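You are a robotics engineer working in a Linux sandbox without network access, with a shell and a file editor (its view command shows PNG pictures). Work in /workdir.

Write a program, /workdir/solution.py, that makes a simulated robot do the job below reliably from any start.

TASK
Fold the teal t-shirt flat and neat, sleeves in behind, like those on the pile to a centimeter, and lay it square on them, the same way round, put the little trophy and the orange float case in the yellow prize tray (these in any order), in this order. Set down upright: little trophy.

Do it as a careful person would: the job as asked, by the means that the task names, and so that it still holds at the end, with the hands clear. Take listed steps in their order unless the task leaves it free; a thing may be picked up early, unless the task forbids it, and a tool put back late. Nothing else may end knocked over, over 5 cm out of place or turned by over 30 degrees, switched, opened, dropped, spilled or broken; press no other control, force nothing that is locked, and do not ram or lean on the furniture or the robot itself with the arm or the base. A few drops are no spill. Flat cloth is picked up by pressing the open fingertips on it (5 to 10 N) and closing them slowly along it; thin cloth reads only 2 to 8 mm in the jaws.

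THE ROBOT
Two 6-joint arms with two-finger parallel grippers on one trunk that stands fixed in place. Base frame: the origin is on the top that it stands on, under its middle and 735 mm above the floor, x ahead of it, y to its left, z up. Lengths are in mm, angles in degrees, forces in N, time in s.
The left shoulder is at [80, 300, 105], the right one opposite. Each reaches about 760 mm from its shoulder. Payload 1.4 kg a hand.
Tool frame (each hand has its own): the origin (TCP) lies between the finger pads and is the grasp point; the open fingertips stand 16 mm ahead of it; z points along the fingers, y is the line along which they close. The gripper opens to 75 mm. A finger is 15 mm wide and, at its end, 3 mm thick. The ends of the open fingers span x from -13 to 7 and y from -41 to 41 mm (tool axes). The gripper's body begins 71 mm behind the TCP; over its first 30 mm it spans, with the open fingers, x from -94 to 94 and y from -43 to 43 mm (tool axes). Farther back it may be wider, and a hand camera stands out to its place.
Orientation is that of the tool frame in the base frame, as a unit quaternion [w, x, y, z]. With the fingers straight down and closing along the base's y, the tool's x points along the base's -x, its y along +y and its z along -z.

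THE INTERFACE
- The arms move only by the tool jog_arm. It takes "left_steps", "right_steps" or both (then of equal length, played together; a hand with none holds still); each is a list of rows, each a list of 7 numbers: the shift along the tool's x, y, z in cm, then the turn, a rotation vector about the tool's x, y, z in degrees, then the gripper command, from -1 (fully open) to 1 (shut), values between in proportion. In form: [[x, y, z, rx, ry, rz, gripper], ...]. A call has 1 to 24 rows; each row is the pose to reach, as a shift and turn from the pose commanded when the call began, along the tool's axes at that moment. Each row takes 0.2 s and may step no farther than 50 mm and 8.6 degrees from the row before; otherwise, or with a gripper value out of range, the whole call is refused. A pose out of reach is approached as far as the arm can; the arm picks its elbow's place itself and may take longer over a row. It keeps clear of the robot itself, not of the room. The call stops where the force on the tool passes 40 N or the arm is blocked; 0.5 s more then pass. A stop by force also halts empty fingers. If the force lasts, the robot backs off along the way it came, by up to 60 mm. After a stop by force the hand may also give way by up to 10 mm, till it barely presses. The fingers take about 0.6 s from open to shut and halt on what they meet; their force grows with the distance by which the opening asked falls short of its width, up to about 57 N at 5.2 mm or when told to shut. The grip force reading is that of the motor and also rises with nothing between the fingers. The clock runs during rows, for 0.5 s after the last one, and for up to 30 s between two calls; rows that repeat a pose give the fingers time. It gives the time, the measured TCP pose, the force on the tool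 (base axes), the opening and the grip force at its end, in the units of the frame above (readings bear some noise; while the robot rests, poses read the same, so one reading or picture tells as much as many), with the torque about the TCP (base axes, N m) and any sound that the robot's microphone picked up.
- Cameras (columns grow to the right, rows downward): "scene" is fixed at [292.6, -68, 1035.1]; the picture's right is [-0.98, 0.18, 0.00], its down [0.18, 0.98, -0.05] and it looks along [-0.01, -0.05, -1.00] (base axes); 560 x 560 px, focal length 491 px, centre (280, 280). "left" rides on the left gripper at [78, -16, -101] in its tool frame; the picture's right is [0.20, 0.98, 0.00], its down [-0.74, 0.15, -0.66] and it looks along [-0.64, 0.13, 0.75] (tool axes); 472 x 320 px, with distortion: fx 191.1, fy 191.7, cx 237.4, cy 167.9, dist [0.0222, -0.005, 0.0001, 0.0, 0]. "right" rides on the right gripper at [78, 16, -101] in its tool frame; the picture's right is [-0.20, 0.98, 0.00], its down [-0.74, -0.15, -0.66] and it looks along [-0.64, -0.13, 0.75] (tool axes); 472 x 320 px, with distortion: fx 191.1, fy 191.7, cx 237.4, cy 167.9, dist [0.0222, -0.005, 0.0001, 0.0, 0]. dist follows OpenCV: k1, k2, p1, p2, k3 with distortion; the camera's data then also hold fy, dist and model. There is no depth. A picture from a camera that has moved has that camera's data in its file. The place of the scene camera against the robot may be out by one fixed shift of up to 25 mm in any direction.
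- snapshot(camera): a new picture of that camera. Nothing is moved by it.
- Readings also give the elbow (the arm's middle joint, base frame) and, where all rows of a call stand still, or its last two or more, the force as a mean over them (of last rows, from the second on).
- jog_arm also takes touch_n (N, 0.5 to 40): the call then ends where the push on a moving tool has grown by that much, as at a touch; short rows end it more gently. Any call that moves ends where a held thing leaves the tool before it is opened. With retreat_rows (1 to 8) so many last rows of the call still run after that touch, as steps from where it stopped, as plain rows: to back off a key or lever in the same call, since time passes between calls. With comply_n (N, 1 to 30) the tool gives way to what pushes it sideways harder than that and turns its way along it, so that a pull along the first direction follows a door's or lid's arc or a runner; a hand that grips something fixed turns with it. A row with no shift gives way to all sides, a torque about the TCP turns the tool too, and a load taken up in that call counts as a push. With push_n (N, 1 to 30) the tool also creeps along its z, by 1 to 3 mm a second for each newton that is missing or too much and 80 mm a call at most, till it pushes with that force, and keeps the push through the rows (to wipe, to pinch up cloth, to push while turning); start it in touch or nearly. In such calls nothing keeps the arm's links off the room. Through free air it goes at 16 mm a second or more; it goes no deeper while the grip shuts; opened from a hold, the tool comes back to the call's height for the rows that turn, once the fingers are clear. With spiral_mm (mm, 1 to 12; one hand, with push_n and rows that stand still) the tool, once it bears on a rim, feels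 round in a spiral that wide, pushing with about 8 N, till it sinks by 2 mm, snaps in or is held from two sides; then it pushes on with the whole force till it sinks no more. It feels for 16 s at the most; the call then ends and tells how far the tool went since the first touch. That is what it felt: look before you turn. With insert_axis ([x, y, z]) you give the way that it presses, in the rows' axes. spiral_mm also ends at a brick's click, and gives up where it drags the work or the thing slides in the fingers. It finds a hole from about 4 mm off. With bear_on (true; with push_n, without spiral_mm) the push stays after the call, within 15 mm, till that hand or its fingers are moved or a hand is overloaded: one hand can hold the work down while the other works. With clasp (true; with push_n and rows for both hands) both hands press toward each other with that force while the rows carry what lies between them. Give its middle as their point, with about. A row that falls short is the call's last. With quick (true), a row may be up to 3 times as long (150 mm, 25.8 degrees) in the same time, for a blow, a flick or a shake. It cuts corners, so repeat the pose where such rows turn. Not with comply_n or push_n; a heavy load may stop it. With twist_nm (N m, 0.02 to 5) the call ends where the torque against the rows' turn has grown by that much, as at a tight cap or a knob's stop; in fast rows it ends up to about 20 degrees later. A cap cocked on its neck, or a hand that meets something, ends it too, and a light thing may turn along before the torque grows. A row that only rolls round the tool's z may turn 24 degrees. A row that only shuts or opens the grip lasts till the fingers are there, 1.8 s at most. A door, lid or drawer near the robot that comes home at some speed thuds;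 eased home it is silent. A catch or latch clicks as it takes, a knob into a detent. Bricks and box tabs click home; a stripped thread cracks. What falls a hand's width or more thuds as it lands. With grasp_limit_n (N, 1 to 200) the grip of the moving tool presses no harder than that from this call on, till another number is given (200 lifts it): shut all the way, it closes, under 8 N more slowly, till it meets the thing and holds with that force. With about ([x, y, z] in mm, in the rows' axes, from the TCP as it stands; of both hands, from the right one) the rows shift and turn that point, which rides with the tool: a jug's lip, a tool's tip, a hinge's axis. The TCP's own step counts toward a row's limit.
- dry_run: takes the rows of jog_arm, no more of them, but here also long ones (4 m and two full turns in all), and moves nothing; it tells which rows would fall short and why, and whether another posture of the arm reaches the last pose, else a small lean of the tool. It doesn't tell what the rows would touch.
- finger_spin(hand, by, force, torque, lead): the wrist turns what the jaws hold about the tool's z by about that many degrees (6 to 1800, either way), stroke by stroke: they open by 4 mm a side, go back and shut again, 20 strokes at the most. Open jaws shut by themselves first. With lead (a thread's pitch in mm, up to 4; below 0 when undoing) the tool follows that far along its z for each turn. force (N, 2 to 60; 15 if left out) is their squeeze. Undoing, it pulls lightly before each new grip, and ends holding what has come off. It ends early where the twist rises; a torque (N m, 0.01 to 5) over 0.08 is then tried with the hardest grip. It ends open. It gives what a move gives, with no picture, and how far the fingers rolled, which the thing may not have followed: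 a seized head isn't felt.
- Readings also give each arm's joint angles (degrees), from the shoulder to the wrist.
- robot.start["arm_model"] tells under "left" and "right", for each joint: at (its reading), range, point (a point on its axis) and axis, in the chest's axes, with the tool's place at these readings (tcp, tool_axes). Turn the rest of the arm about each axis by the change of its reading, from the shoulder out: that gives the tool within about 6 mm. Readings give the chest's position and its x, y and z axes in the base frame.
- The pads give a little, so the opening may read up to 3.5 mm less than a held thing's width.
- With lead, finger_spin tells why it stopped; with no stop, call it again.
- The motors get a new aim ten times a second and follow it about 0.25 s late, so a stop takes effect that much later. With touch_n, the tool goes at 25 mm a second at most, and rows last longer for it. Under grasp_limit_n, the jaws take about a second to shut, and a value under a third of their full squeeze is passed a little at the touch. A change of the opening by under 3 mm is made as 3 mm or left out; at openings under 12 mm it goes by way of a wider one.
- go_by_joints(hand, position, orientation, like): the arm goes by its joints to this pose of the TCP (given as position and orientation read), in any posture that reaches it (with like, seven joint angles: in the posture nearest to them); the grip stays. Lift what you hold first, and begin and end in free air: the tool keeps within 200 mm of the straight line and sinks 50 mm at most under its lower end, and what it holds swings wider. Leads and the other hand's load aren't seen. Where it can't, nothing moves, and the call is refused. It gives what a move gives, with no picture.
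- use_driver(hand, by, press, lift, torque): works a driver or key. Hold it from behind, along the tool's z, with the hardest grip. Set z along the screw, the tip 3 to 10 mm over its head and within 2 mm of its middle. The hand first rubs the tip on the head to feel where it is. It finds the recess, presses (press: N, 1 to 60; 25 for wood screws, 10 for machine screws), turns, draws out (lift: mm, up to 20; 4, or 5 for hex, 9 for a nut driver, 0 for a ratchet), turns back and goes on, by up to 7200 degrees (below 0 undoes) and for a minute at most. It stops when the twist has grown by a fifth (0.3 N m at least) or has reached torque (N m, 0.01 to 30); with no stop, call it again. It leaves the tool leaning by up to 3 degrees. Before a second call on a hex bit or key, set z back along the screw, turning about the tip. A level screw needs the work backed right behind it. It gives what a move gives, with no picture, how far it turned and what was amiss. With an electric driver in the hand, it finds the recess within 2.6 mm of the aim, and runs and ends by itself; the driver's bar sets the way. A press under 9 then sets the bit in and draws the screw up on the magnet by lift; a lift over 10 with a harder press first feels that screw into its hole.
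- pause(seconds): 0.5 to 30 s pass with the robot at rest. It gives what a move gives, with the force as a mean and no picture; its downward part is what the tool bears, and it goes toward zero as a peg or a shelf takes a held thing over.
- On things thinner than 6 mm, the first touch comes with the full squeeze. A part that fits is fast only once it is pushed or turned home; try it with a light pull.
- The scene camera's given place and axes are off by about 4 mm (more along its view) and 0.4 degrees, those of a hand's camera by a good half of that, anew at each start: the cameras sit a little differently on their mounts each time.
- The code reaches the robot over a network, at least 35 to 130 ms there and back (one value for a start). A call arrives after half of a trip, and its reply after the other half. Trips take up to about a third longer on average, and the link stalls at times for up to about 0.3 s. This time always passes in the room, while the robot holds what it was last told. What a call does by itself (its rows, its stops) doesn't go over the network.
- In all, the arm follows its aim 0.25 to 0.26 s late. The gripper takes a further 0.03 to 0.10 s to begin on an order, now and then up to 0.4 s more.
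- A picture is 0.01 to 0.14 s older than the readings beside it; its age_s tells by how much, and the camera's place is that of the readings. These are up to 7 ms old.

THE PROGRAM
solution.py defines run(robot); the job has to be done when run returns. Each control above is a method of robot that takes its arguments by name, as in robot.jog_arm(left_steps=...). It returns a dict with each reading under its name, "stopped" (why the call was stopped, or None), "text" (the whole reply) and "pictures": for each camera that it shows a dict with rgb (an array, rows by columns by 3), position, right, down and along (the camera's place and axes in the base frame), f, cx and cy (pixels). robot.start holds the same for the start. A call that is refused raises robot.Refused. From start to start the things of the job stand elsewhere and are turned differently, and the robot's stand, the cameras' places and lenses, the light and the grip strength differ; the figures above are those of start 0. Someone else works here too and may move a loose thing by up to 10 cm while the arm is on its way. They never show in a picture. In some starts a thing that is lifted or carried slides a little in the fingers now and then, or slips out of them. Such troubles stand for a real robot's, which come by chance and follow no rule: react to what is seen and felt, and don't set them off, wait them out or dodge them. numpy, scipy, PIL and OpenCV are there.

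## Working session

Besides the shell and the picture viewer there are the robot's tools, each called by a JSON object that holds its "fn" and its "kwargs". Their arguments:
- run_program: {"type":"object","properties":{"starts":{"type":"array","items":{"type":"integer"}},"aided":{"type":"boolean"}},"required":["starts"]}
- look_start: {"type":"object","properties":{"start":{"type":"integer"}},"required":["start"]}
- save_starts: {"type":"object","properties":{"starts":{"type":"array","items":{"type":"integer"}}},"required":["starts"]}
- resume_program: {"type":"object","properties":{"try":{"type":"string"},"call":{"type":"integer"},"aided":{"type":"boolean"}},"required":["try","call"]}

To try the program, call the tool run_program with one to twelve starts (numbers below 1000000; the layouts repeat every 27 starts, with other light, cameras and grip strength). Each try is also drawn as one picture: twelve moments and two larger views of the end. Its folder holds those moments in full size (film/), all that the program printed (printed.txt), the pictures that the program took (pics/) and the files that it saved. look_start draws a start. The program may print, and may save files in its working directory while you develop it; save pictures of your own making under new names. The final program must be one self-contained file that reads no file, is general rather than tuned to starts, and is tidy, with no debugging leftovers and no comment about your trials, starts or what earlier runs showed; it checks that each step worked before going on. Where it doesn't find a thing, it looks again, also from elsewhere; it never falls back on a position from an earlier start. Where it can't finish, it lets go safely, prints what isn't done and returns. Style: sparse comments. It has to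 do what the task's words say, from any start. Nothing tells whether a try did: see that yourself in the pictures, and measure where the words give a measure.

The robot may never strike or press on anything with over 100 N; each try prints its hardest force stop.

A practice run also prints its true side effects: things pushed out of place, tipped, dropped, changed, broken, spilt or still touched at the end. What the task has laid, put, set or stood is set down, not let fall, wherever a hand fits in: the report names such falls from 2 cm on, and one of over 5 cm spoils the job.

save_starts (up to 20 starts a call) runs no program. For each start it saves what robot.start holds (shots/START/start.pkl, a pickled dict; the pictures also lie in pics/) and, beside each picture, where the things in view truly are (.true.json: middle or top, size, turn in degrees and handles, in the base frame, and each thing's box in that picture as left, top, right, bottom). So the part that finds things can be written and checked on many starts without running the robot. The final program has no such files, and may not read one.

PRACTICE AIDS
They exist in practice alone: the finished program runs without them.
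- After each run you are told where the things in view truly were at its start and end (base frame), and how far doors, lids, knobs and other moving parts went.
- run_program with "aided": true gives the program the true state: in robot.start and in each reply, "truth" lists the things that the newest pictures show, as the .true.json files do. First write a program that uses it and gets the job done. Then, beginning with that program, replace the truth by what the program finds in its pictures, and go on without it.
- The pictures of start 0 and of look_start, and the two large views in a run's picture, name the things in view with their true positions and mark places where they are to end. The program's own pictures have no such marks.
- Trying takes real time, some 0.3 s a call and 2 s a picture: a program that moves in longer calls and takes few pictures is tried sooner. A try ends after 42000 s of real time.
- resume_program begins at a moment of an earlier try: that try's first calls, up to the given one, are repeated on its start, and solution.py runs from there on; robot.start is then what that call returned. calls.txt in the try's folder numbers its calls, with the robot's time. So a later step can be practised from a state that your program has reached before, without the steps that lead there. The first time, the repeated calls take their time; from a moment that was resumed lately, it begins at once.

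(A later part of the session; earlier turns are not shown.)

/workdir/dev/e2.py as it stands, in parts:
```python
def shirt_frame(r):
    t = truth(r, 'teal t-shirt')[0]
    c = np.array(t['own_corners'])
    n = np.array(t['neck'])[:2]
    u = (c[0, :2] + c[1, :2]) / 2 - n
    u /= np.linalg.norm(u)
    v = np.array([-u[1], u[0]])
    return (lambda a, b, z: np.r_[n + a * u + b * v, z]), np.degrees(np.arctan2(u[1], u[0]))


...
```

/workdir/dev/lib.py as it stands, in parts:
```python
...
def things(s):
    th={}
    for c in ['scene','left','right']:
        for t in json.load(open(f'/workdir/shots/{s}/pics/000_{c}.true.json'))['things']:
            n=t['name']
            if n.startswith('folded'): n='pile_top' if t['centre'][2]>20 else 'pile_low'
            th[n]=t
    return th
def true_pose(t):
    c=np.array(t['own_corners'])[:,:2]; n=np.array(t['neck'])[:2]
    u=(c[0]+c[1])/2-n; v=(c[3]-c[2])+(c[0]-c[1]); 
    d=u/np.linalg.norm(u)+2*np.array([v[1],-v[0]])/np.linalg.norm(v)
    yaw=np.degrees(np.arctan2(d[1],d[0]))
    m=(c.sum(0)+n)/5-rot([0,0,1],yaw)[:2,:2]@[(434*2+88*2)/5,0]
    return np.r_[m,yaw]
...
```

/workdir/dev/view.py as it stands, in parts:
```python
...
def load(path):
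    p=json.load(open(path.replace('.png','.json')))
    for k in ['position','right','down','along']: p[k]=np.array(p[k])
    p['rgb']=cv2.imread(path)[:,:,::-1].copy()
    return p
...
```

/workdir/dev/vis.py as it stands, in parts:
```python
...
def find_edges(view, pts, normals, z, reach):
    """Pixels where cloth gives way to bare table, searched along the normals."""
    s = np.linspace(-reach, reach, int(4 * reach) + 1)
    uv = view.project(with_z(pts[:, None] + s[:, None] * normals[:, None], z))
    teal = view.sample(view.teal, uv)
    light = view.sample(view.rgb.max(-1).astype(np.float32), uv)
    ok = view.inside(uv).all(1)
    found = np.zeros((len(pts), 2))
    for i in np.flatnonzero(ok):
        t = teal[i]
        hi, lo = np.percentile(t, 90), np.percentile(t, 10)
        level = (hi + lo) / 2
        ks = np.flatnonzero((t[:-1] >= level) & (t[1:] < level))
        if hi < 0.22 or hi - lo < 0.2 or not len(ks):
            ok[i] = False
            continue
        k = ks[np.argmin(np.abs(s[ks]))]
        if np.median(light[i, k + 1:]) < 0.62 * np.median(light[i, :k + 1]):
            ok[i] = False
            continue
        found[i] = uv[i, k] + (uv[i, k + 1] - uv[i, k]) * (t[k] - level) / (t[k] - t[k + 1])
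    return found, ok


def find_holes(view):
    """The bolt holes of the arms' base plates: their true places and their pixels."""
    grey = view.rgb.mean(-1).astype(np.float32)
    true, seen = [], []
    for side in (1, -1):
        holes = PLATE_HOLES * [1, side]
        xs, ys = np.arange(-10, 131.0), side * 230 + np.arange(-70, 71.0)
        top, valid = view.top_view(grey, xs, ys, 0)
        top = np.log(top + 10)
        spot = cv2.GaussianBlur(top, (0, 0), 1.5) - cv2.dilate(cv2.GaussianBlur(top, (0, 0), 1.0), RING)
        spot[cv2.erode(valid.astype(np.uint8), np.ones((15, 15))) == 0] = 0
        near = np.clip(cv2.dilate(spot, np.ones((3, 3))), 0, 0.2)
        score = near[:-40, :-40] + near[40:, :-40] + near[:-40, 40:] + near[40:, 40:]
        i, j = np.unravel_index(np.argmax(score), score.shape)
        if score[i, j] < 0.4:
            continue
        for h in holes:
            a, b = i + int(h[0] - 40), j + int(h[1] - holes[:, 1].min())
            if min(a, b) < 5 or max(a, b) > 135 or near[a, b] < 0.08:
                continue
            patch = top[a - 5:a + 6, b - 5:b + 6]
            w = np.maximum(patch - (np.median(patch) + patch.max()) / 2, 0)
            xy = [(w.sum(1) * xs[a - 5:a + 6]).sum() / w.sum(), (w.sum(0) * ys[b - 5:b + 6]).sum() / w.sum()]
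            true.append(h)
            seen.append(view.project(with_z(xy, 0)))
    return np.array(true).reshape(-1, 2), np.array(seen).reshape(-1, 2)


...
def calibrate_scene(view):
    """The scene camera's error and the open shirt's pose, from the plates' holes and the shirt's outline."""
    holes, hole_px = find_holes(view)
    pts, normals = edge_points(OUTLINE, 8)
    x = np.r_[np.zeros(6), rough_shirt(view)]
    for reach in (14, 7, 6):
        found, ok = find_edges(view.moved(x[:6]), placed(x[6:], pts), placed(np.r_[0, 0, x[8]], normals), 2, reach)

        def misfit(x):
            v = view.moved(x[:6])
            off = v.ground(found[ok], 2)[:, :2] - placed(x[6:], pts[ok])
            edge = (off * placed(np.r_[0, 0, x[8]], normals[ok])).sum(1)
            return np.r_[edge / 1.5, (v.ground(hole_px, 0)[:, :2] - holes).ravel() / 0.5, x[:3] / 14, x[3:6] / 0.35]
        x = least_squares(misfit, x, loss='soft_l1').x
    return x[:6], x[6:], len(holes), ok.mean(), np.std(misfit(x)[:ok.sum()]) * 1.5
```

View /workdir/dev/o.png

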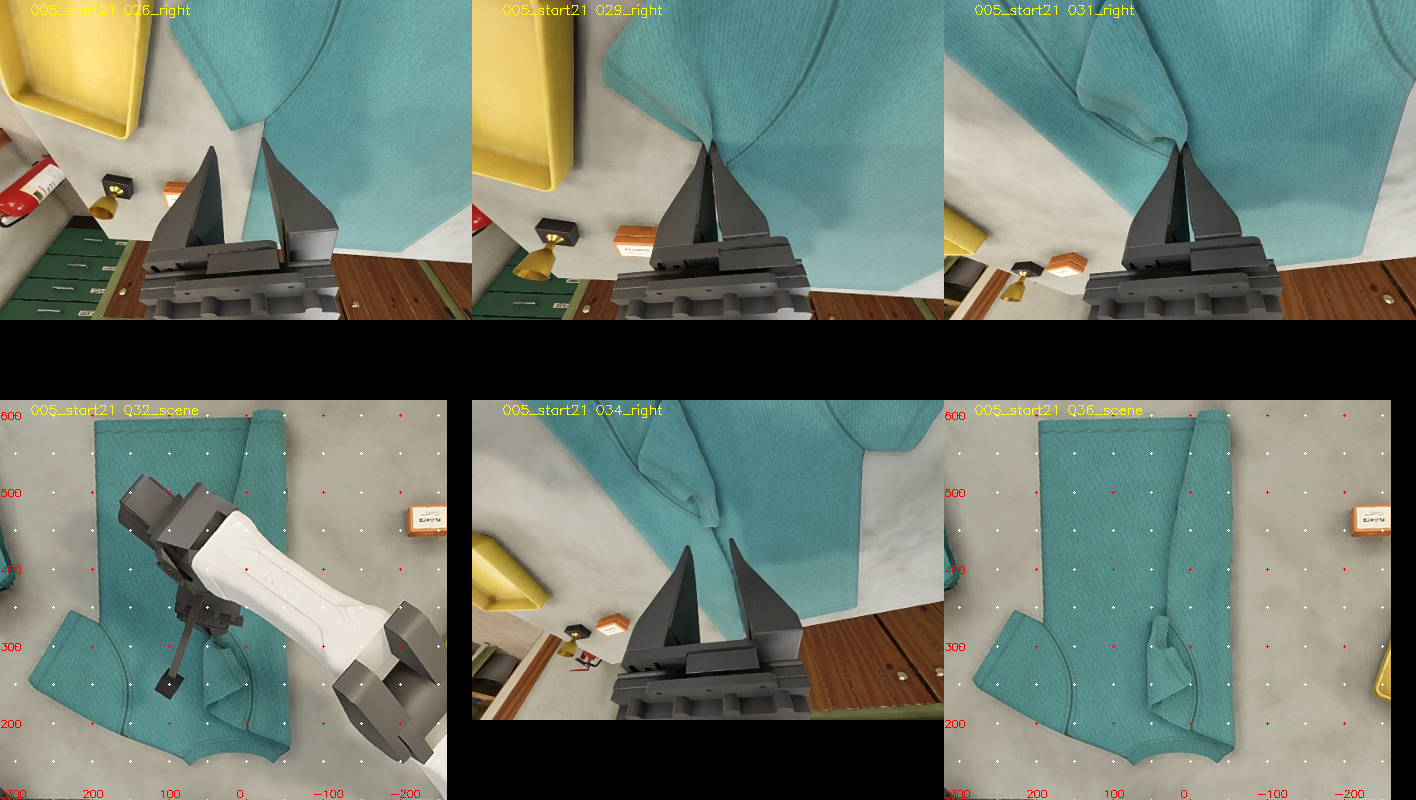

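```bash
cd /workdir; cat dev/t4.py; echo ------; cat dev/t5.py; python3 - <<'E'
exec(open('dev/lib.py').read())
for s in range(27):
    th=things(s); sh=th['teal t-shirt']; P=true_pose(sh)
    f=lambda n: (tuple(int(v) for v in th[n]['centre'][:2])+(int(th[n]['yaw']),)) if n in th else None
    print(s,'shirt',P.round().astype(int),'pile',f('pile_top'),'tray',f('yellow prize tray'),'tro',f('little trophy'),'case',f('orange float case'))
E
```

```text
exec(open('dev/lib.py').read())
sys.path.insert(0,'dev'); import view as V
pts,normals=edge_points(OUTLINE,6)
ims=[]
for s in [9,21,3,22]:
    st=start(s); pose=true_pose(things(s)['teal t-shirt'])
    P=placed(pose,pts); N=placed(np.r_[0,0,pose[2]],normals)
    for h in ['left','right']:
        ch=Chain(st['arm_model'][h],np.array(st['chest position']))
        fs=sorted(glob.glob(f'runs/005_start{s}/pics/*_{h}.png'))[1:5+(h=='right')]
        v0=View(st['pictures'][h]); R0=from_quat(st[h+'_orientation']); p0=np.array(st[h+'_position'])
        cR=R0.T@v0.R; cp=R0.T@(v0.pos-p0)
        for f in fs:
            v=View(loadpic(f)); x=np.zeros(6)
            for reach in (30,30,20,12,8,5,5):
                vv=v.moved(x)
                found,ok=find_edges(vv,P,N,2,reach)
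                ok&=vv.project(with_z(P,2))[:,1]<235
                def mis(x):
                    vv=v.moved(x)
                    a=vv.project(with_z(P[ok],2)); t=vv.project(with_z(P[ok]+N[ok][:,::-1]*[1,-1],2))-a
                    t/=np.linalg.norm(t,axis=1)[:,None]
                    d=found[ok]-a
                    return np.r_[d[:,0]*t[:,1]-d[:,1]*t[:,0],x[:3]/20,x[3:]/5]
                x=least_squares(mis,x,loss='cauchy',f_scale=reach/5).x
            vv=v.moved(x)
            Rt=v.R@cR.T; pt=v.pos-Rt@cp
            Rt2=vv.R@cR.T; pt2=vv.pos-Rt2@cp
            q,_=ch.inverse(pt,Rt); q2,_=ch.inverse(pt2,Rt2,q)
            print(s,h,f[-13:-4],ok.sum(),round(np.median(abs(mis(x))),2),'tcp',pt,'dtip',pt2+16*Rt2[:,2]-pt-16*Rt[:,2],'rot(tool)',Rt.T@x[3:],'dq',q2-q)
            im=v.rgb[:,:,::-1].copy()
            for a in v.project(with_z(P,2)): cv2.circle(im,tuple(np.clip(np.round(a),-999,999).astype(int).tolist()),1,(0,0,255),-1)
            for a in vv.project(with_z(P,2)): cv2.circle(im,tuple(np.clip(np.round(a),-999,999).astype(int).tolist()),1,(0,255,0),-1)
            if s in (9,3): ims.append(im)
V.sheet(ims[:16],4,'dev/o.png')
------
exec(open('dev/lib.py').read())
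pts,normals=edge_points(OUTLINE,7)
out={}
for s in [9,21,3,22,24,7,14,16]:
    st=start(s); pose=true_pose(things(s)['teal t-shirt'])
    P=placed(pose,pts); N=placed(np.r_[0,0,pose[2]],normals)
    data=pickle.load(open(f'runs/006_start{s}/cal.pkl','rb'))
    for h in ['left','right']:
        L=[]
        for hh,r,pic in data:
            if hh!=h: continue
            v=View(pic); x=np.zeros(6)
            for reach in (30,25,15,8,5):
                vv=v.moved(x)
                found,ok=find_edges(vv,P,N,2,reach)
                ok&=vv.project(with_z(P,2))[:,1]<235
                def mis(x):
                    vv=v.moved(x)
                    a=vv.project(with_z(P[ok],2)); t=vv.project(with_z(P[ok]+N[ok][:,::-1]*[1,-1],2))-a
                    t/=np.linalg.norm(t,axis=1)[:,None]
                    d=found[ok]-a
                    return np.r_[d[:,0]*t[:,1]-d[:,1]*t[:,0],x[:3]/20,x[3:]/5]
                res=least_squares(mis,x,loss='cauchy',f_scale=reach/5); x=res.x
            good=np.abs(mis(x)[:-6])<1
            J=res.jac[:-6][good]
            L.append(dict(r=r,pos=v.pos,R=v.R,x=x,H=J.T@J,n=good.sum(),med=np.median(abs(mis(x)))))
        out[s,h]=L
        print(s,h,[l['n'] for l in L])
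pickle.dump(out,open('dev/pnp.pkl','wb'))
0 shirt [152  27   1] pile (414, 431, 97) tray (319, -295, 68) tro (573, -215, 122) case (505, -306, 144)
1 shirt [ 221 -118    0] pile (444, 287, 84) tray (287, -437, 79) tro (446, -376, 111) case (530, -442, -148)
2 shirt [177 -11  -2] pile (340, 391, 106) tray (361, -326, 91) tro (511, -269, -44) case (493, -370, -48)
3 shirt [ 153 -110    0] pile (328, 306, 96) tray (283, -436, 79) tro (447, -472, -104) case (411, -371, 102)
4 shirt [183 -20   1] pile (464, 398, 94) tray (326, -326, 91) tro (447, -241, 66) case (494, -390, 125)
5 shirt [103 -60   0] pile (336, 343, 83) tray (223, -402, 106) tro (477, -285, 128) case (490, -402, 153)
6 shirt [ 153 -110    0] pile (430, 260, 88) tray (349, -459, 40) tro (559, -314, -123) case (453, -336, -160)
7 shirt [203 -60   0] pile (482, 328, 68) tray (376, -390, 80) tro (521, -291, 59) case (518, -419, 113)
8 shirt [160 -67   0] pile (432, 340, 84) tray (329, -391, 82) tro (452, -261, 55) case (553, -437, -86)
9 shirt [170  32   0] pile (442, 454, 97) tray (273, -283, 84) tro (473, -248, 82) case (562, -311, 149)
10 shirt [144 -21   1] pile (346, 392, 97) tray (319, -345, 103) tro (541, -260, 75) case (484, -341, -83)
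11 shirt [135 -21   1] pile (409, 376, 77) tray (329, -350, 88) tro (404, -265, 91) case (528, -273, -147)
12 shirt [ 141 -121    1] pile (352, 287, 96) tray (312, -472, 95) tro (511, -324, -59) case (525, -456, 95)
13 shirt [ 150 -116    0] pile (383, 281, 84) tray (265, -459, 89) tro (445, -415, 154) case (520, -470, -55)
14 shirt [179 -62   0] pile (345, 338, 94) tray (239, -419, 85) tro (369, -313, -45) case (508, -315, -89)
15 shirt [ 111 -121    0] pile (396, 266, 106) tray (196, -431, 87) tro (478, -362, 72) case (377, -485, -107)
16 shirt [153 -60   0] pile (287, 323, 89) tray (270, -409, 95) tro (422, -282, 106) case (503, -276, 30)
17 shirt [90 34  0] pile (398, 437, 100) tray (230, -303, 98) tro (392, -277, 141) case (493, -213, 75)
18 shirt [103 -60   0] pile (322, 330, 101) tray (242, -403, 106) tro (436, -314, -127) case (496, -420, 12)
19 shirt [203  40   0] pile (418, 436, 88) tray (295, -324, 88) tro (418, -235, -44) case (537, -214, 116)
20 shirt [166  28   1] pile (514, 445, 88) tray (350, -281, 88) tro (464, -251, 54) case (537, -281, -127)
21 shirt [153  40   0] pile (431, 411, 106) tray (274, -295, 70) tro (449, -319, 80) case (452, -225, 92)
22 shirt [153 -60   0] pile (429, 322, 96) tray (340, -401, 94) tro (410, -284, -33) case (563, -421, -57)
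23 shirt [103 -10   0] pile (378, 389, 107) tray (270, -369, 97) tro (444, -355, 144) case (529, -338, -40)
24 shirt [142 -10   0] pile (367, 381, 89) tray (292, -375, 90) tro (467, -254, 14) case (482, -381, 121)
25 shirt [103 -60   0] pile (286, 328, 99) tray (233, -408, 84) tro (387, -324, 96) case (515, -294, 125)
26 shirt [132 -17   0] pile (430, 357, 107) tray (224, -353, 90) tro (398, -285, 104) case (523, -210, 91)
```

```bash
mkdir -p /workdir/dev/src; cd /workdir/dev; cat > src/a_kin.py <<'E'
import copy

import cv2
import numpy as np
from scipy.ndimage import map_coordinates
from scipy.optimize import least_squares
from scipy.spatial.transform import Rotation

X, Y, Z = np.eye(3)
FINGERS_DOWN = np.diag([-1.0, 1.0, -1.0])
TIP = np.array([0.0, 0.0, 16.0])


class Trouble(Exception):
    """A step that could not be done."""


def rot(axis, deg):
    x, y, z = axis
    K = np.array([[0, -z, y], [z, 0, -x], [-y, x, 0]])
    a = np.radians(deg)
    return np.eye(3) + np.sin(a) * K + (1 - np.cos(a)) * K @ K


def turn(vector):
    angle = np.linalg.norm(vector)
    return rot(vector / angle, angle) if angle > 1e-9 else np.eye(3)


def turn_vector(R):
    return np.degrees(Rotation.from_matrix(R).as_rotvec())


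def tool_axes(heading, tilt=0.0, roll=0.0):
    """Fingers down, rolled about the vertical, then leaning by `tilt` toward `heading`."""
    return rot(Z, heading) @ rot(Y, -tilt) @ rot(Z, roll) @ FINGERS_DOWN


def from_quat(q):
    return Rotation.from_quat([q[1], q[2], q[3], q[0]]).as_matrix()


def to_quat(R):
    x, y, z, w = Rotation.from_matrix(R).as_quat()
    return [float(w), float(x), float(y), float(z)]


def bearing(v):
    return float(np.degrees(np.arctan2(v[1], v[0])))


def wrapped(deg, period=360.0):
    return (deg + period / 2) % period - period / 2


def with_z(xy, z):
    xy = np.asarray(xy, float)[..., :2]
    return np.concatenate([xy, np.full(xy.shape[:-1] + (1,), z)], -1)


def placed(pose, uv):
    """Points of a flat thing's own frame in the base frame; pose is (x, y, yaw)."""
    return np.asarray(uv, float) @ rot(Z, pose[2])[:2, :2].T + pose[:2]


def local(pose, xy):
    return (np.asarray(xy, float)[..., :2] - pose[:2]) @ rot(Z, pose[2])[:2, :2]


class Arm:
    """One arm's kinematics, and how far its true hand and camera lie from their readings."""

    JOINTS = [0, 1, 3, 4, 5, 6]
    MASSES = [1.47, 0.98, 0.47, 0.4, 0.7]
    # Spread of the errors: joint offsets, sag per N m, the arm's stand, the camera's mount.
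    SPREAD = np.r_[[3.0] * 6, 0.01, 0.15, 0.15, 0.4, 0.4, 0.5, [3.0] * 3, [0.4] * 3, [2.0] * 3, [0.25] * 3]

    def __init__(self, start, name):
        model, chest = start['arm_model'][name], np.array(start['chest position'])
        self.name = name
        self.side = 1 if name == 'left' else -1
        self.at = np.array(model['at'])[self.JOINTS]
        self.range = np.array(model['range'])[self.JOINTS]
        self.points = np.array(model['point'])[self.JOINTS] + chest
        axes = np.array(model['axis'])[self.JOINTS]
        self.axes = axes / np.linalg.norm(axes, axis=1)[:, None]
        self.tcp = np.array(model['tcp']) + chest
        self.R = Rotation.from_matrix(np.array(model['tool_axes']).T).as_matrix()
        self.base = self.points[0, :2]
        self.errors = np.zeros(len(self.SPREAD))

    def forward(self, q):
        R, t = np.eye(3), np.zeros(3)
        points, axes = [], []
        for p, a, d in zip(self.points, self.axes, q - self.at):
            points.append(R @ p + t)
            axes.append(R @ a)
            Q = rot(a, d)
            t = R @ (p - Q @ p) + t
            R = R @ Q
        return R @ self.tcp + t, R @ self.R, np.array(points), np.array(axes)

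    def inverse(self, p, R, q=None, margin=0.0):
        """Joint angles for a TCP pose, or None where it is out of reach."""
        if q is None:
            heading = bearing(p[:2] - self.base)
            roll = wrapped(bearing(R[:2, 1]) - 90 - heading)
            q = np.array([heading * self.axes[0, 2], 45, 75, 50, 90, np.clip(roll, -110, 110)])
        for _ in range(50):
            pc, Rc, points, axes = self.forward(q)
            miss = np.r_[p - pc, 3.5 * turn_vector(R @ Rc.T)]
            if np.linalg.norm(miss) < 0.1:
                return q
            J = np.vstack([np.radians(np.cross(axes, pc - points).T), 3.5 * axes.T])
            step = J.T @ np.linalg.solve(J @ J.T + 0.02 * np.eye(6), miss)
            step *= min(1, 20 / np.abs(step).max())
            moved = np.clip(q + step, self.range[:, 0] + margin, self.range[:, 1] - margin)
            if np.abs(moved - q).max() < 0.003:
                break
            q = moved
        return None

    def error_basis(self, q, point):
        """How each error shifts (mm) and turns (degrees) a point that rides on the tool."""
        tcp, R, points, axes = self.forward(q)
        centres = np.array([(points[1] + points[2]) / 2, (points[2] + points[3]) / 2, points[4], points[5],
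                            tcp - R @ [35, 0, 95]])
        weights = np.outer(self.MASSES, [0, 0, -9.81e-3])
        torque = np.array([np.cross(centres[k:] - points[j], weights[k:]).sum(0) @ axes[j]
                           for j, k in enumerate([0, 0, 1, 2, 3, 4])])
        J = np.vstack([np.radians(np.cross(axes, point - points).T), axes.T])
        stand = np.eye(6)
        stand[:3, 3:] = np.radians(np.cross(np.eye(3), point - points[0]).T)
        return np.hstack([J, J * torque, stand, np.kron(np.eye(2), R)])

    def tool_error(self, q, tcp):
        return self.error_basis(q, tcp)[:, :18] @ self.errors[:18]

    def command_for(self, tip, R, q=None, margin=2.0):
        """The pose to ask for, and its joint angles, so that the fingertips truly get to (tip, R)."""
        true = tip - R @ TIP
        p, Rc = true, R
        if q is None:
            q = self.inverse(p, Rc)
            q = self.inverse(p - 20 * Z - 30 * np.r_[p[:2] - self.base, 0] / np.linalg.norm(p[:2] - self.base), Rc) if q is None else q
        for _ in range(2):
            if q is None:
                return None
            e = self.tool_error(q, self.forward(q)[0])
            p, Rc = true - e[:3], turn(-e[3:]) @ R
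            q = self.inverse(p, Rc, q, margin)
        return None if q is None else (p, Rc, q)

    def reaches(self, tip, R, margin=4.0):
        return self.command_for(np.asarray(tip, float), R, margin=margin) is not None
E
cat > src/b_view.py <<'E'


# Half of the open shirt's outline: (along from the neck, across from the middle).
HALF = np.array([(0, 0), (-1.5, 21), (-6.5, 40), (-16.5, 53.7), (-5.3, 65), (25, 140.6), (54, 198.5),
                 (87.3, 252.3), (97.5, 260.2), (187.3, 204.3), (169.5, 166.8), (436, 166.5)])
OUTLINE = np.vstack([HALF, HALF[:0:-1] * [1, -1]])
PLATE_HOLES = np.array([(40, 210), (80, 210), (40, 250), (80, 250)], float)
CLOTH_Z = 2.0


class View:
    """A picture with its camera."""

    def __init__(self, pic):
        self.rgb = pic['rgb']
        self.pos = np.array(pic['position'], float)
        self.R = Rotation.from_matrix(np.array([pic['right'], pic['down'], pic['along']]).T).as_matrix()
        self.f = np.array([pic['f'], pic.get('fy', pic['f'])])
        self.c = np.array([pic['cx'], pic['cy']]) - 0.5
        self.k = pic['dist'][:2] if 'dist' in pic else (0.0, 0.0)
        f = self.rgb.astype(np.float32)
        self.light = f.max(-1)
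        self.teal = (np.minimum(f[..., 1], 1.1 * f[..., 2]) - f[..., 0]) / (self.light + 12)
        self.free = np.ones(self.light.shape, np.float32)

    def moved(self, d):
        view = copy.copy(self)
        view.pos = self.pos + d[:3]
        view.R = turn(d[3:]) @ self.R
        return view

    def project(self, points):
        Q = (np.asarray(points, float) - self.pos) @ self.R
        xy = Q[..., :2] / np.maximum(Q[..., 2:], 1e-3)
        r2 = np.minimum((xy ** 2).sum(-1, keepdims=True), 4)
        return self.c + self.f * xy * (1 + self.k[0] * r2 + self.k[1] * r2 ** 2)

    def rays(self, uv):
        xy = xd = (np.asarray(uv, float) - self.c) / self.f
        for _ in range(4):
            r2 = (xy ** 2).sum(-1, keepdims=True)
            xy = xd / (1 + self.k[0] * r2 + self.k[1] * r2 ** 2)
        return np.concatenate([xy, np.ones_like(xy[..., :1])], -1) @ self.R.T

    def ground(self, uv, z):
        d = self.rays(uv)
        return self.pos + d * ((z - self.pos[2]) / np.minimum(d[..., 2], -1e-3))[..., None]

    def sees(self, uv):
        h, w = self.light.shape
        inside = (uv[..., 0] > 2) & (uv[..., 0] < w - 3) & (uv[..., 1] > 2) & (uv[..., 1] < h - 3)
        return inside & (self.sample(self.free, uv) > 0.5)

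    def sample(self, img, uv):
        return map_coordinates(img, [uv[..., 1], uv[..., 0]], order=1, mode='nearest')

    def top_view(self, img, xs, ys, z, pose=np.zeros(3)):
        grid = np.stack(np.meshgrid(xs, ys, indexing='ij'), -1)
        uv = self.project(with_z(placed(pose, grid), z)).astype(np.float32)
        return cv2.remap(img, uv[..., 0], uv[..., 1], cv2.INTER_LINEAR), self.sees(uv)


def edge_points(poly, step, skip=3.0):
    """Points along a polygon, and their outward normals."""
    following = np.roll(poly, -1, 0)
    way = np.sign(np.sum(poly[:, 0] * following[:, 1] - poly[:, 1] * following[:, 0]))
    points, normals = [], []
    for a, b in zip(poly, following):
        length = np.linalg.norm(b - a)
        if length > 2 * skip + 1:
            d = (b - a) / length
            for s in np.linspace(skip, length - skip, max(2, int(length / step))):
                points.append(a + s * d)
                normals.append(way * np.array([d[1], -d[0]]))
    return np.array(points), np.array(normals)


def outline_at(pose, poly, step):
    points, normals = edge_points(poly, step)
    return placed(pose, points), placed(np.r_[0, 0, pose[2]], normals)


def find_edges(view, points, normals, z, reach):
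    """Pixels where cloth gives way to bare table, searched along the normals."""
    s = np.linspace(-reach, reach, int(4 * reach) + 1)
    uv = view.project(with_z(points[:, None] + s[:, None] * normals[:, None], z))
    teal, light = view.sample(view.teal, uv), view.sample(view.light, uv)
    ok = view.sees(uv).all(1)
    found = np.zeros((len(points), 2))
    for i in np.flatnonzero(ok):
        t = teal[i]
        lo, hi = np.percentile(t, [10, 90])
        level = (hi + lo) / 2
        steps = np.flatnonzero((t[:-1] >= level) & (t[1:] < level))
        ok[i] = hi > 0.22 and hi - lo > 0.2 and len(steps) > 0
        if ok[i]:
            k = steps[np.argmin(np.abs(s[steps]))]
            ok[i] = np.median(light[i, k + 1:]) > 0.62 * np.median(light[i, :k + 1])
            found[i] = uv[i, k] + (uv[i, k + 1] - uv[i, k]) * (t[k] - level) / (t[k] - t[k + 1])
    return found, ok


def find_holes(view):
    """The bolt holes of the arms' base plates: their true places and their pixels."""
    ring = cv2.circle(np.zeros((15, 15), np.uint8), (7, 7), 7, 1, 1)
    grey = view.rgb.mean(-1).astype(np.float32)
    true, seen = [], []
    for side in (1, -1):
        holes = PLATE_HOLES * [1, side]
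        xs, ys = np.arange(-10, 131.0), side * 230 + np.arange(-70, 71.0)
        top, valid = view.top_view(grey, xs, ys, 0)
        top = np.log(top + 10)
        spot = cv2.GaussianBlur(top, (0, 0), 1.5) - cv2.dilate(cv2.GaussianBlur(top, (0, 0), 1.0), ring)
        spot[cv2.erode(valid.astype(np.uint8), np.ones((15, 15))) == 0] = 0
        near = np.clip(cv2.dilate(spot, np.ones((3, 3))), 0, 0.2)
        score = near[:-40, :-40] + near[40:, :-40] + near[:-40, 40:] + near[40:, 40:]
        i, j = np.unravel_index(np.argmax(score), score.shape)
        for hole in holes if score[i, j] > 0.4 else []:
            a, b = i + int(hole[0] - 40), j + int(hole[1] - holes[:, 1].min())
            if min(a, b) >= 5 and max(a, b) <= 135 and near[a, b] > 0.08:
                patch = top[a - 5:a + 6, b - 5:b + 6]
                w = np.maximum(patch - (np.median(patch) + patch.max()) / 2, 0)
                xy = np.array([w.sum(1) @ xs[a - 5:a + 6], w.sum(0) @ ys[b - 5:b + 6]]) / w.sum()
                true.append(hole)
                seen.append(view.project(with_z(xy, 0)))
    return np.reshape(true, (-1, 2)), np.reshape(seen, (-1, 2))


def match_outline(views, poly, z, yaws, xs, ys):
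    """The pose, to a few millimetres, at which a teal outline fits the pictures best."""
    res = xs[1] - xs[0]
    vote = np.zeros((len(xs), len(ys)), np.float32)
    for view in views:
        teal, seen = view.top_view(view.teal, xs, ys, z)
        light, _ = view.top_view(view.light, xs, ys, z)
        vote += np.where(teal > 0.25, 1.0, np.where(light > 70, -1.0, 0.0)) * seen
    half = int(np.linalg.norm(poly, axis=1).max() / res) + 5
    vote = np.pad(vote, half)
    best = -np.inf, None
    for yaw in yaws:
        corners = placed(np.array([0, 0, yaw]), poly) / res + half
        mask = cv2.fillPoly(np.zeros((2 * half + 1,) * 2, np.uint8), [np.round(corners[:, ::-1]).astype(np.int32)], 1)
        rim = cv2.dilate(mask, np.ones((7, 7))) - mask
        score = cv2.matchTemplate(vote, mask.astype(np.float32) - rim, cv2.TM_CCORR) / mask.sum()
        i, j = np.unravel_index(np.argmax(score), score.shape)
        if score[i, j] > best[0]:
            best = score[i, j], np.array([xs[i], ys[j], yaw])
    return best


def calibrate_scene(view):
    """The scene camera's error and the open shirt's pose, from the plates' holes and the shirt's outline."""
    holes, hole_px = find_holes(view)
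    score, pose = match_outline([view], OUTLINE, CLOTH_Z, range(-40, 41, 2), np.arange(0, 800, 4.0), np.arange(-520, 480, 4.0))
    if score < 0.5:
        raise Trouble('the open t-shirt was not found')
    x = np.r_[np.zeros(6), pose]
    for reach in (14, 7, 6):
        found, ok = find_edges(view.moved(x[:6]), *outline_at(x[6:], OUTLINE, 8), CLOTH_Z, reach)

        def misfit(x):
            moved = view.moved(x[:6])
            points, normals = outline_at(x[6:], OUTLINE, 8)
            edge = ((moved.ground(found[ok], CLOTH_Z)[:, :2] - points[ok]) * normals[ok]).sum(1)
            return np.r_[edge / 1.5, (moved.ground(hole_px, 0)[:, :2] - holes).ravel() / 0.5, x[:3] / 14, x[3:6] / 0.35]

        x = least_squares(misfit, x, loss='soft_l1').x
    return x[:6], x[6:]


def edge_misfit(view, found, points, normals, z):
    """Pixels between found edge points and the edge as it should appear."""
    a = view.project(with_z(points, z))
    along = view.project(with_z(points + normals[:, ::-1] * [1, -1], z)) - a
    along /= np.linalg.norm(along, axis=1)[:, None] + 1e-9
    return (found - a)[:, 0] * along[:, 1] - (found - a)[:, 1] * along[:, 0]


def calibrate_arm(arm, shots, shirt):
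    """Fits the arm's errors to its camera's pictures (view, joint angles) of the open shirt."""
    points, normals = outline_at(shirt, OUTLINE, 7)
    # Each picture may also be off by itself, as the joints stick and slip.
    own = np.r_[[0.8] * 3, [0.15] * 3]
    spread = np.r_[arm.SPREAD, np.tile(own, len(shots))]
    bases = [np.hstack([arm.error_basis(q, view.pos), np.kron(np.eye(len(shots))[i], np.eye(6))])
             for i, (view, q) in enumerate(shots)]
    x = np.zeros(len(spread))
    for reach in (32, 32, 24, 16, 10, 6, 5):
        edges = [find_edges(view.moved(A @ x), points, normals, CLOTH_Z, reach) for (view, _), A in zip(shots, bases)]
        for _ in range(4):
            H, g, fitting = np.diag(spread ** -2.0), -x / spread ** 2, 0
            for (view, _), A, (found, ok) in zip(shots, bases, edges):
                miss = np.array([edge_misfit(view.moved(A @ x + d), found[ok], points[ok], normals[ok], CLOTH_Z)
                                 for d in np.vstack([np.zeros(6), 0.01 * np.eye(6)])])
                J = (miss[1:] - miss[0]).T / 0.01 @ A
                weight = 1.5 / (1 + (miss[0] * 6 / reach) ** 2)
                H += J.T @ (weight[:, None] * J)
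                g -= J.T @ (weight * miss[0])
                fitting += np.sum(np.abs(miss[0]) < 1)
            x += np.linalg.solve(H, g)
    arm.errors = x[:len(arm.SPREAD)]
    return fitting
E
cat > lib.py <<'E'
import pickle, json, glob, os, sys, time
for _f in sorted(glob.glob('/workdir/dev/src/*.py')): exec(open(_f).read())
np.set_printoptions(precision=1,suppress=True,linewidth=200)
def start(s): return pickle.load(open(f'/workdir/shots/{s}/start.pkl','rb'))
def things(s):
    th={}
    for c in ['scene','left','right']:
        for t in json.load(open(f'/workdir/shots/{s}/pics/000_{c}.true.json'))['things']:
            n=t['name']
            if n.startswith('folded'): n='pile_top' if t['centre'][2]>20 else 'pile_low'
            th[n]=t
    return th
def true_pose(t):
    c=np.array(t['own_corners'])[:,:2]; n=np.array(t['neck'])[:2]
    u=(c[0]+c[1])/2-n; v=(c[3]-c[2])+(c[0]-c[1]); 
    d=u/np.linalg.norm(u)+2*np.array([v[1],-v[0]])/np.linalg.norm(v)
    yaw=np.degrees(np.arctan2(d[1],d[0]))
    m=(c.sum(0)+n)/5-rot([0,0,1],yaw)[:2,:2]@[(434*2+88*2)/5,0]
    return np.r_[m,yaw]
def loadpic(path):
    p=json.load(open(path.replace('.png','.json')))
    p['rgb']=cv2.imread(path)[:,:,::-1].copy()
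    return p
E
cat > t7.py <<'E'
exec(open('/workdir/dev/lib.py').read())
for s in [9,21,3,22,24,7,14,16]:
    st=start(s); t0=time.time(); d,pose=calibrate_scene(View(st['pictures']['scene']))
    print(s,pose-true_pose(things(s)['teal t-shirt']),round(time.time()-t0,1))
    data=pickle.load(open(f'/workdir/runs/006_start{s}/cal.pkl','rb'))
    for h in ['left','right']:
        shots=[]
        for hh,r,pic in data:
            if hh==h:
                v=View(pic); v.free[235:]=0
                shots.append((v,np.array(r[h+'_joint angles'])[Arm.JOINTS]))
        A=Arm(st,h); t0=time.time(); n=calibrate_arm(A,shots,pose); 
        out=[]
        for k in (4,8,12):
            B=Arm(st,h); m=calibrate_arm(B,shots[:k],pose)
            e=[]
            for x,y in [(200,220),(500,160),(200,0),(500,0)]:
                p=np.array([x,y*A.side,16.]); R=tool_axes(0,0 if x<300 else 20); q=A.inverse(p,R)
                e.append(A.tool_error(q,p)-B.tool_error(q,p))
            out.append((m,np.abs(e).max(0)))
        print('  ',h,n,round(time.time()-t0,1),A.errors[:12],*out)
E
python3 t7.py
```

```text
9 [ 0.6  0.2 -0. ] 0.6
   left 2366 6.1 [-0.5  0.3  0.1  1.  -0.7 -0.1  0.   0.   0.   0.6  0.9  0.1] (np.int64(337), array([2.2, 2.2, 3.9, 0.5, 1.3, 0. ])) (np.int64(592), array([1.1, 1.4, 2.2, 0.2, 0.5, 0.1])) (np.int64(873), array([1. , 0.6, 3.1, 0.2, 0.5, 0. ]))
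   right 2046 5.7 [-0.  -0.4  0.2 -1.7  0.5  2.8  0.   0.   0.   0.4  0.5  0.2] (np.int64(255), array([0.7, 1.5, 3.2, 0.4, 0.6, 0.1])) (np.int64(599), array([0.4, 0.6, 1.5, 0. , 0.1, 0.1])) (np.int64(786), array([0.2, 0.6, 0.7, 0. , 0.2, 0. ]))
21 [ 0.5 -0.2 -0. ] 0.5
   left 2091 5.8 [ 0.4  0.3  1.  -0.5  1.4 -2.2  0.   0.  -0.   0.4  0.8  0.1] (np.int64(306), array([1.9, 2.2, 4.4, 0.2, 1.2, 0.2])) (np.int64(516), array([0.4, 2.1, 0.8, 0.2, 0.4, 0.1])) (np.int64(724), array([0.8, 0.6, 2.5, 0.1, 0.5, 0.1]))
   right 2408 5.6 [ 0.1  0.2 -0.2  0.5  0.7  2.9  0.   0.1  0.1  0.6  0.5 -0.1] (np.int64(255), array([2.7, 1.3, 2.9, 0.5, 0.5, 0.1])) (np.int64(611), array([0.7, 0.8, 1.7, 0.3, 0.2, 0.1])) (np.int64(816), array([0.4, 1.2, 1.3, 0.1, 0.2, 0. ]))
3 [ 0.7 -0.1 -0. ] 0.5
   left 1721 5.5 [ 0.2  0.  -0.4  0.9  0.2  0.8  0.   0.   0.1  0.3  0.4 -0. ] (np.int64(300), array([2.7, 0.8, 1.5, 0.6, 1. , 0.1])) (np.int64(473), array([1.5, 1.1, 1.6, 0.4, 0.5, 0. ])) (np.int64(697), array([1.4, 1.2, 2.4, 0.4, 0.5, 0. ]))
   right 1591 5.3 [ 0.3  0.6  1.1 -1.7  0.6 -4.3  0.   0.  -0.   0.1  0.6 -0. ] (np.int64(242), array([2.1, 2.2, 2. , 0.4, 0.3, 0.1])) (np.int64(431), array([0.4, 1.4, 1.2, 0.3, 0.2, 0.1])) (np.int64(660), array([0.6, 1.6, 1.7, 0.3, 0.2, 0.1]))
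22 [ 1.7 -0.9 -0.3] 0.5
   left 1833 6.0 [ 0.  -0.3  1.1 -0.1 -0.5  0.   0.   0.  -0.1  0.3  0.3 -0.1] (np.int64(289), array([1.5, 2.9, 2. , 0.1, 0.2, 0.2])) (np.int64(492), array([1.3, 2. , 2.6, 0.1, 0.3, 0.1])) (np.int64(671), array([1.3, 0.9, 3.4, 0.3, 0.3, 0.1]))
   right 1984 6.7 [ 0.7  0.9  0.9 -1.1  3.1 -4.5  0.   0.   0.   0.2  0.3  0.2] (np.int64(310), array([1.8, 0.8, 1.9, 0.3, 0.3, 0.1])) (np.int64(577), array([2.1, 1.1, 1.3, 0.3, 0.3, 0.1])) (np.int64(840), array([1.4, 1.2, 0.7, 0.2, 0.1, 0.1]))
24 [ 0.4  0.  -0.1] 0.6
   left 2082 6.5 [-0.1 -0.9  0.4 -2.5 -1.8  3.4  0.   0.1  0.   0.2  0.5  0.2] (np.int64(313), array([0.4, 1.8, 2.1, 0.2, 0.4, 0.2])) (np.int64(515), array([1.3, 1.2, 2.8, 0.1, 0.4, 0.1])) (np.int64(692), array([1.1, 1.1, 3. , 0.2, 0.3, 0.1]))
   right 2124 5.9 [0.5 0.4 0.  2.  2.8 1.8 0.  0.  0.  0.3 0.2 0.1] (np.int64(284), array([2. , 3.9, 1.5, 0.6, 0.4, 0.1])) (np.int64(534), array([1.7, 1.9, 0.9, 0.6, 0.2, 0.2])) (np.int64(880), array([0.8, 1.5, 1.2, 0.5, 0.2, 0.1]))
7 [ 0.6 -0.  -0. ] 0.6
   left 2139 6.0 [-0.1  0.5 -0.6  2.7 -0.  -1.8  0.   0.  -0.   0.2  0.3 -0.3] (np.int64(358), array([2.8, 2.3, 1.3, 0.2, 0.3, 0.1])) (np.int64(616), array([1.5, 0.7, 2.2, 0.1, 0.3, 0. ])) (np.int64(833), array([1.2, 0.4, 1.3, 0.1, 0.2, 0. ]))
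   right 2326 6.3 [-0.3 -0.1 -0.8  0.9 -0.3 -0.5  0.   0.   0.3  0.5  0.7 -0.1] (np.int64(317), array([1.1, 1.8, 2.4, 0.2, 0.5, 0. ])) (np.int64(612), array([0.5, 1.5, 6.5, 0.3, 0.4, 0. ])) (np.int64(938), array([1.2, 1.3, 4.1, 0.1, 0.4, 0.1]))
14 [ 0.1  0.1 -0. ] 0.7
   left 1669 5.8 [-0.5  0.3  0.9 -0.5 -1.9 -4.   0.   0.  -0.1  0.1  0.2 -0.1] (np.int64(267), array([1.5, 1.4, 2.3, 0.4, 0.5, 0.1])) (np.int64(455), array([1.2, 0.6, 1.5, 0.1, 0.1, 0. ])) (np.int64(620), array([1.2, 0.6, 1.6, 0.1, 0.1, 0. ]))
   right 1860 5.6 [-0.2  0.1 -0.9  5.5 -0.5 -3.3  0.   0.1  0.   0.9  0.5  0.1] (np.int64(215), array([ 5.9,  4.6, 25.1,  2.5,  3.1,  0.3])) (np.int64(508), array([2.9, 3.6, 8.6, 0.7, 1.5, 0.2])) (np.int64(692), array([3.6, 2. , 6.6, 0.1, 0.4, 0.1]))
16 [-0.  0. -0.] 0.5
   left 1680 5.2 [-0.  -1.   1.1 -5.6 -1.4 -1.8  0.   0.1  0.  -0.   0.  -0.1] (np.int64(227), array([3.8, 6.7, 6. , 1.1, 0.8, 0.5])) (np.int64(411), array([2.6, 3. , 5.2, 0.6, 0.7, 0.3])) (np.int64(598), array([1.6, 1.4, 5.6, 0.5, 0.6, 0.1]))
   right 1966 5.6 [ 0.4  1.   0.9  2.5  1.1 -0.3  0.   0.  -0.   0.3  0.5  0.2] (np.int64(299), array([3.2, 2.9, 1.4, 0.5, 0.4, 0.1])) (np.int64(584), array([2.4, 2.9, 4. , 0.4, 0.3, 0.1])) (np.int64(873), array([1.9, 1.7, 3.6, 0.2, 0.3, 0.1]))
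```

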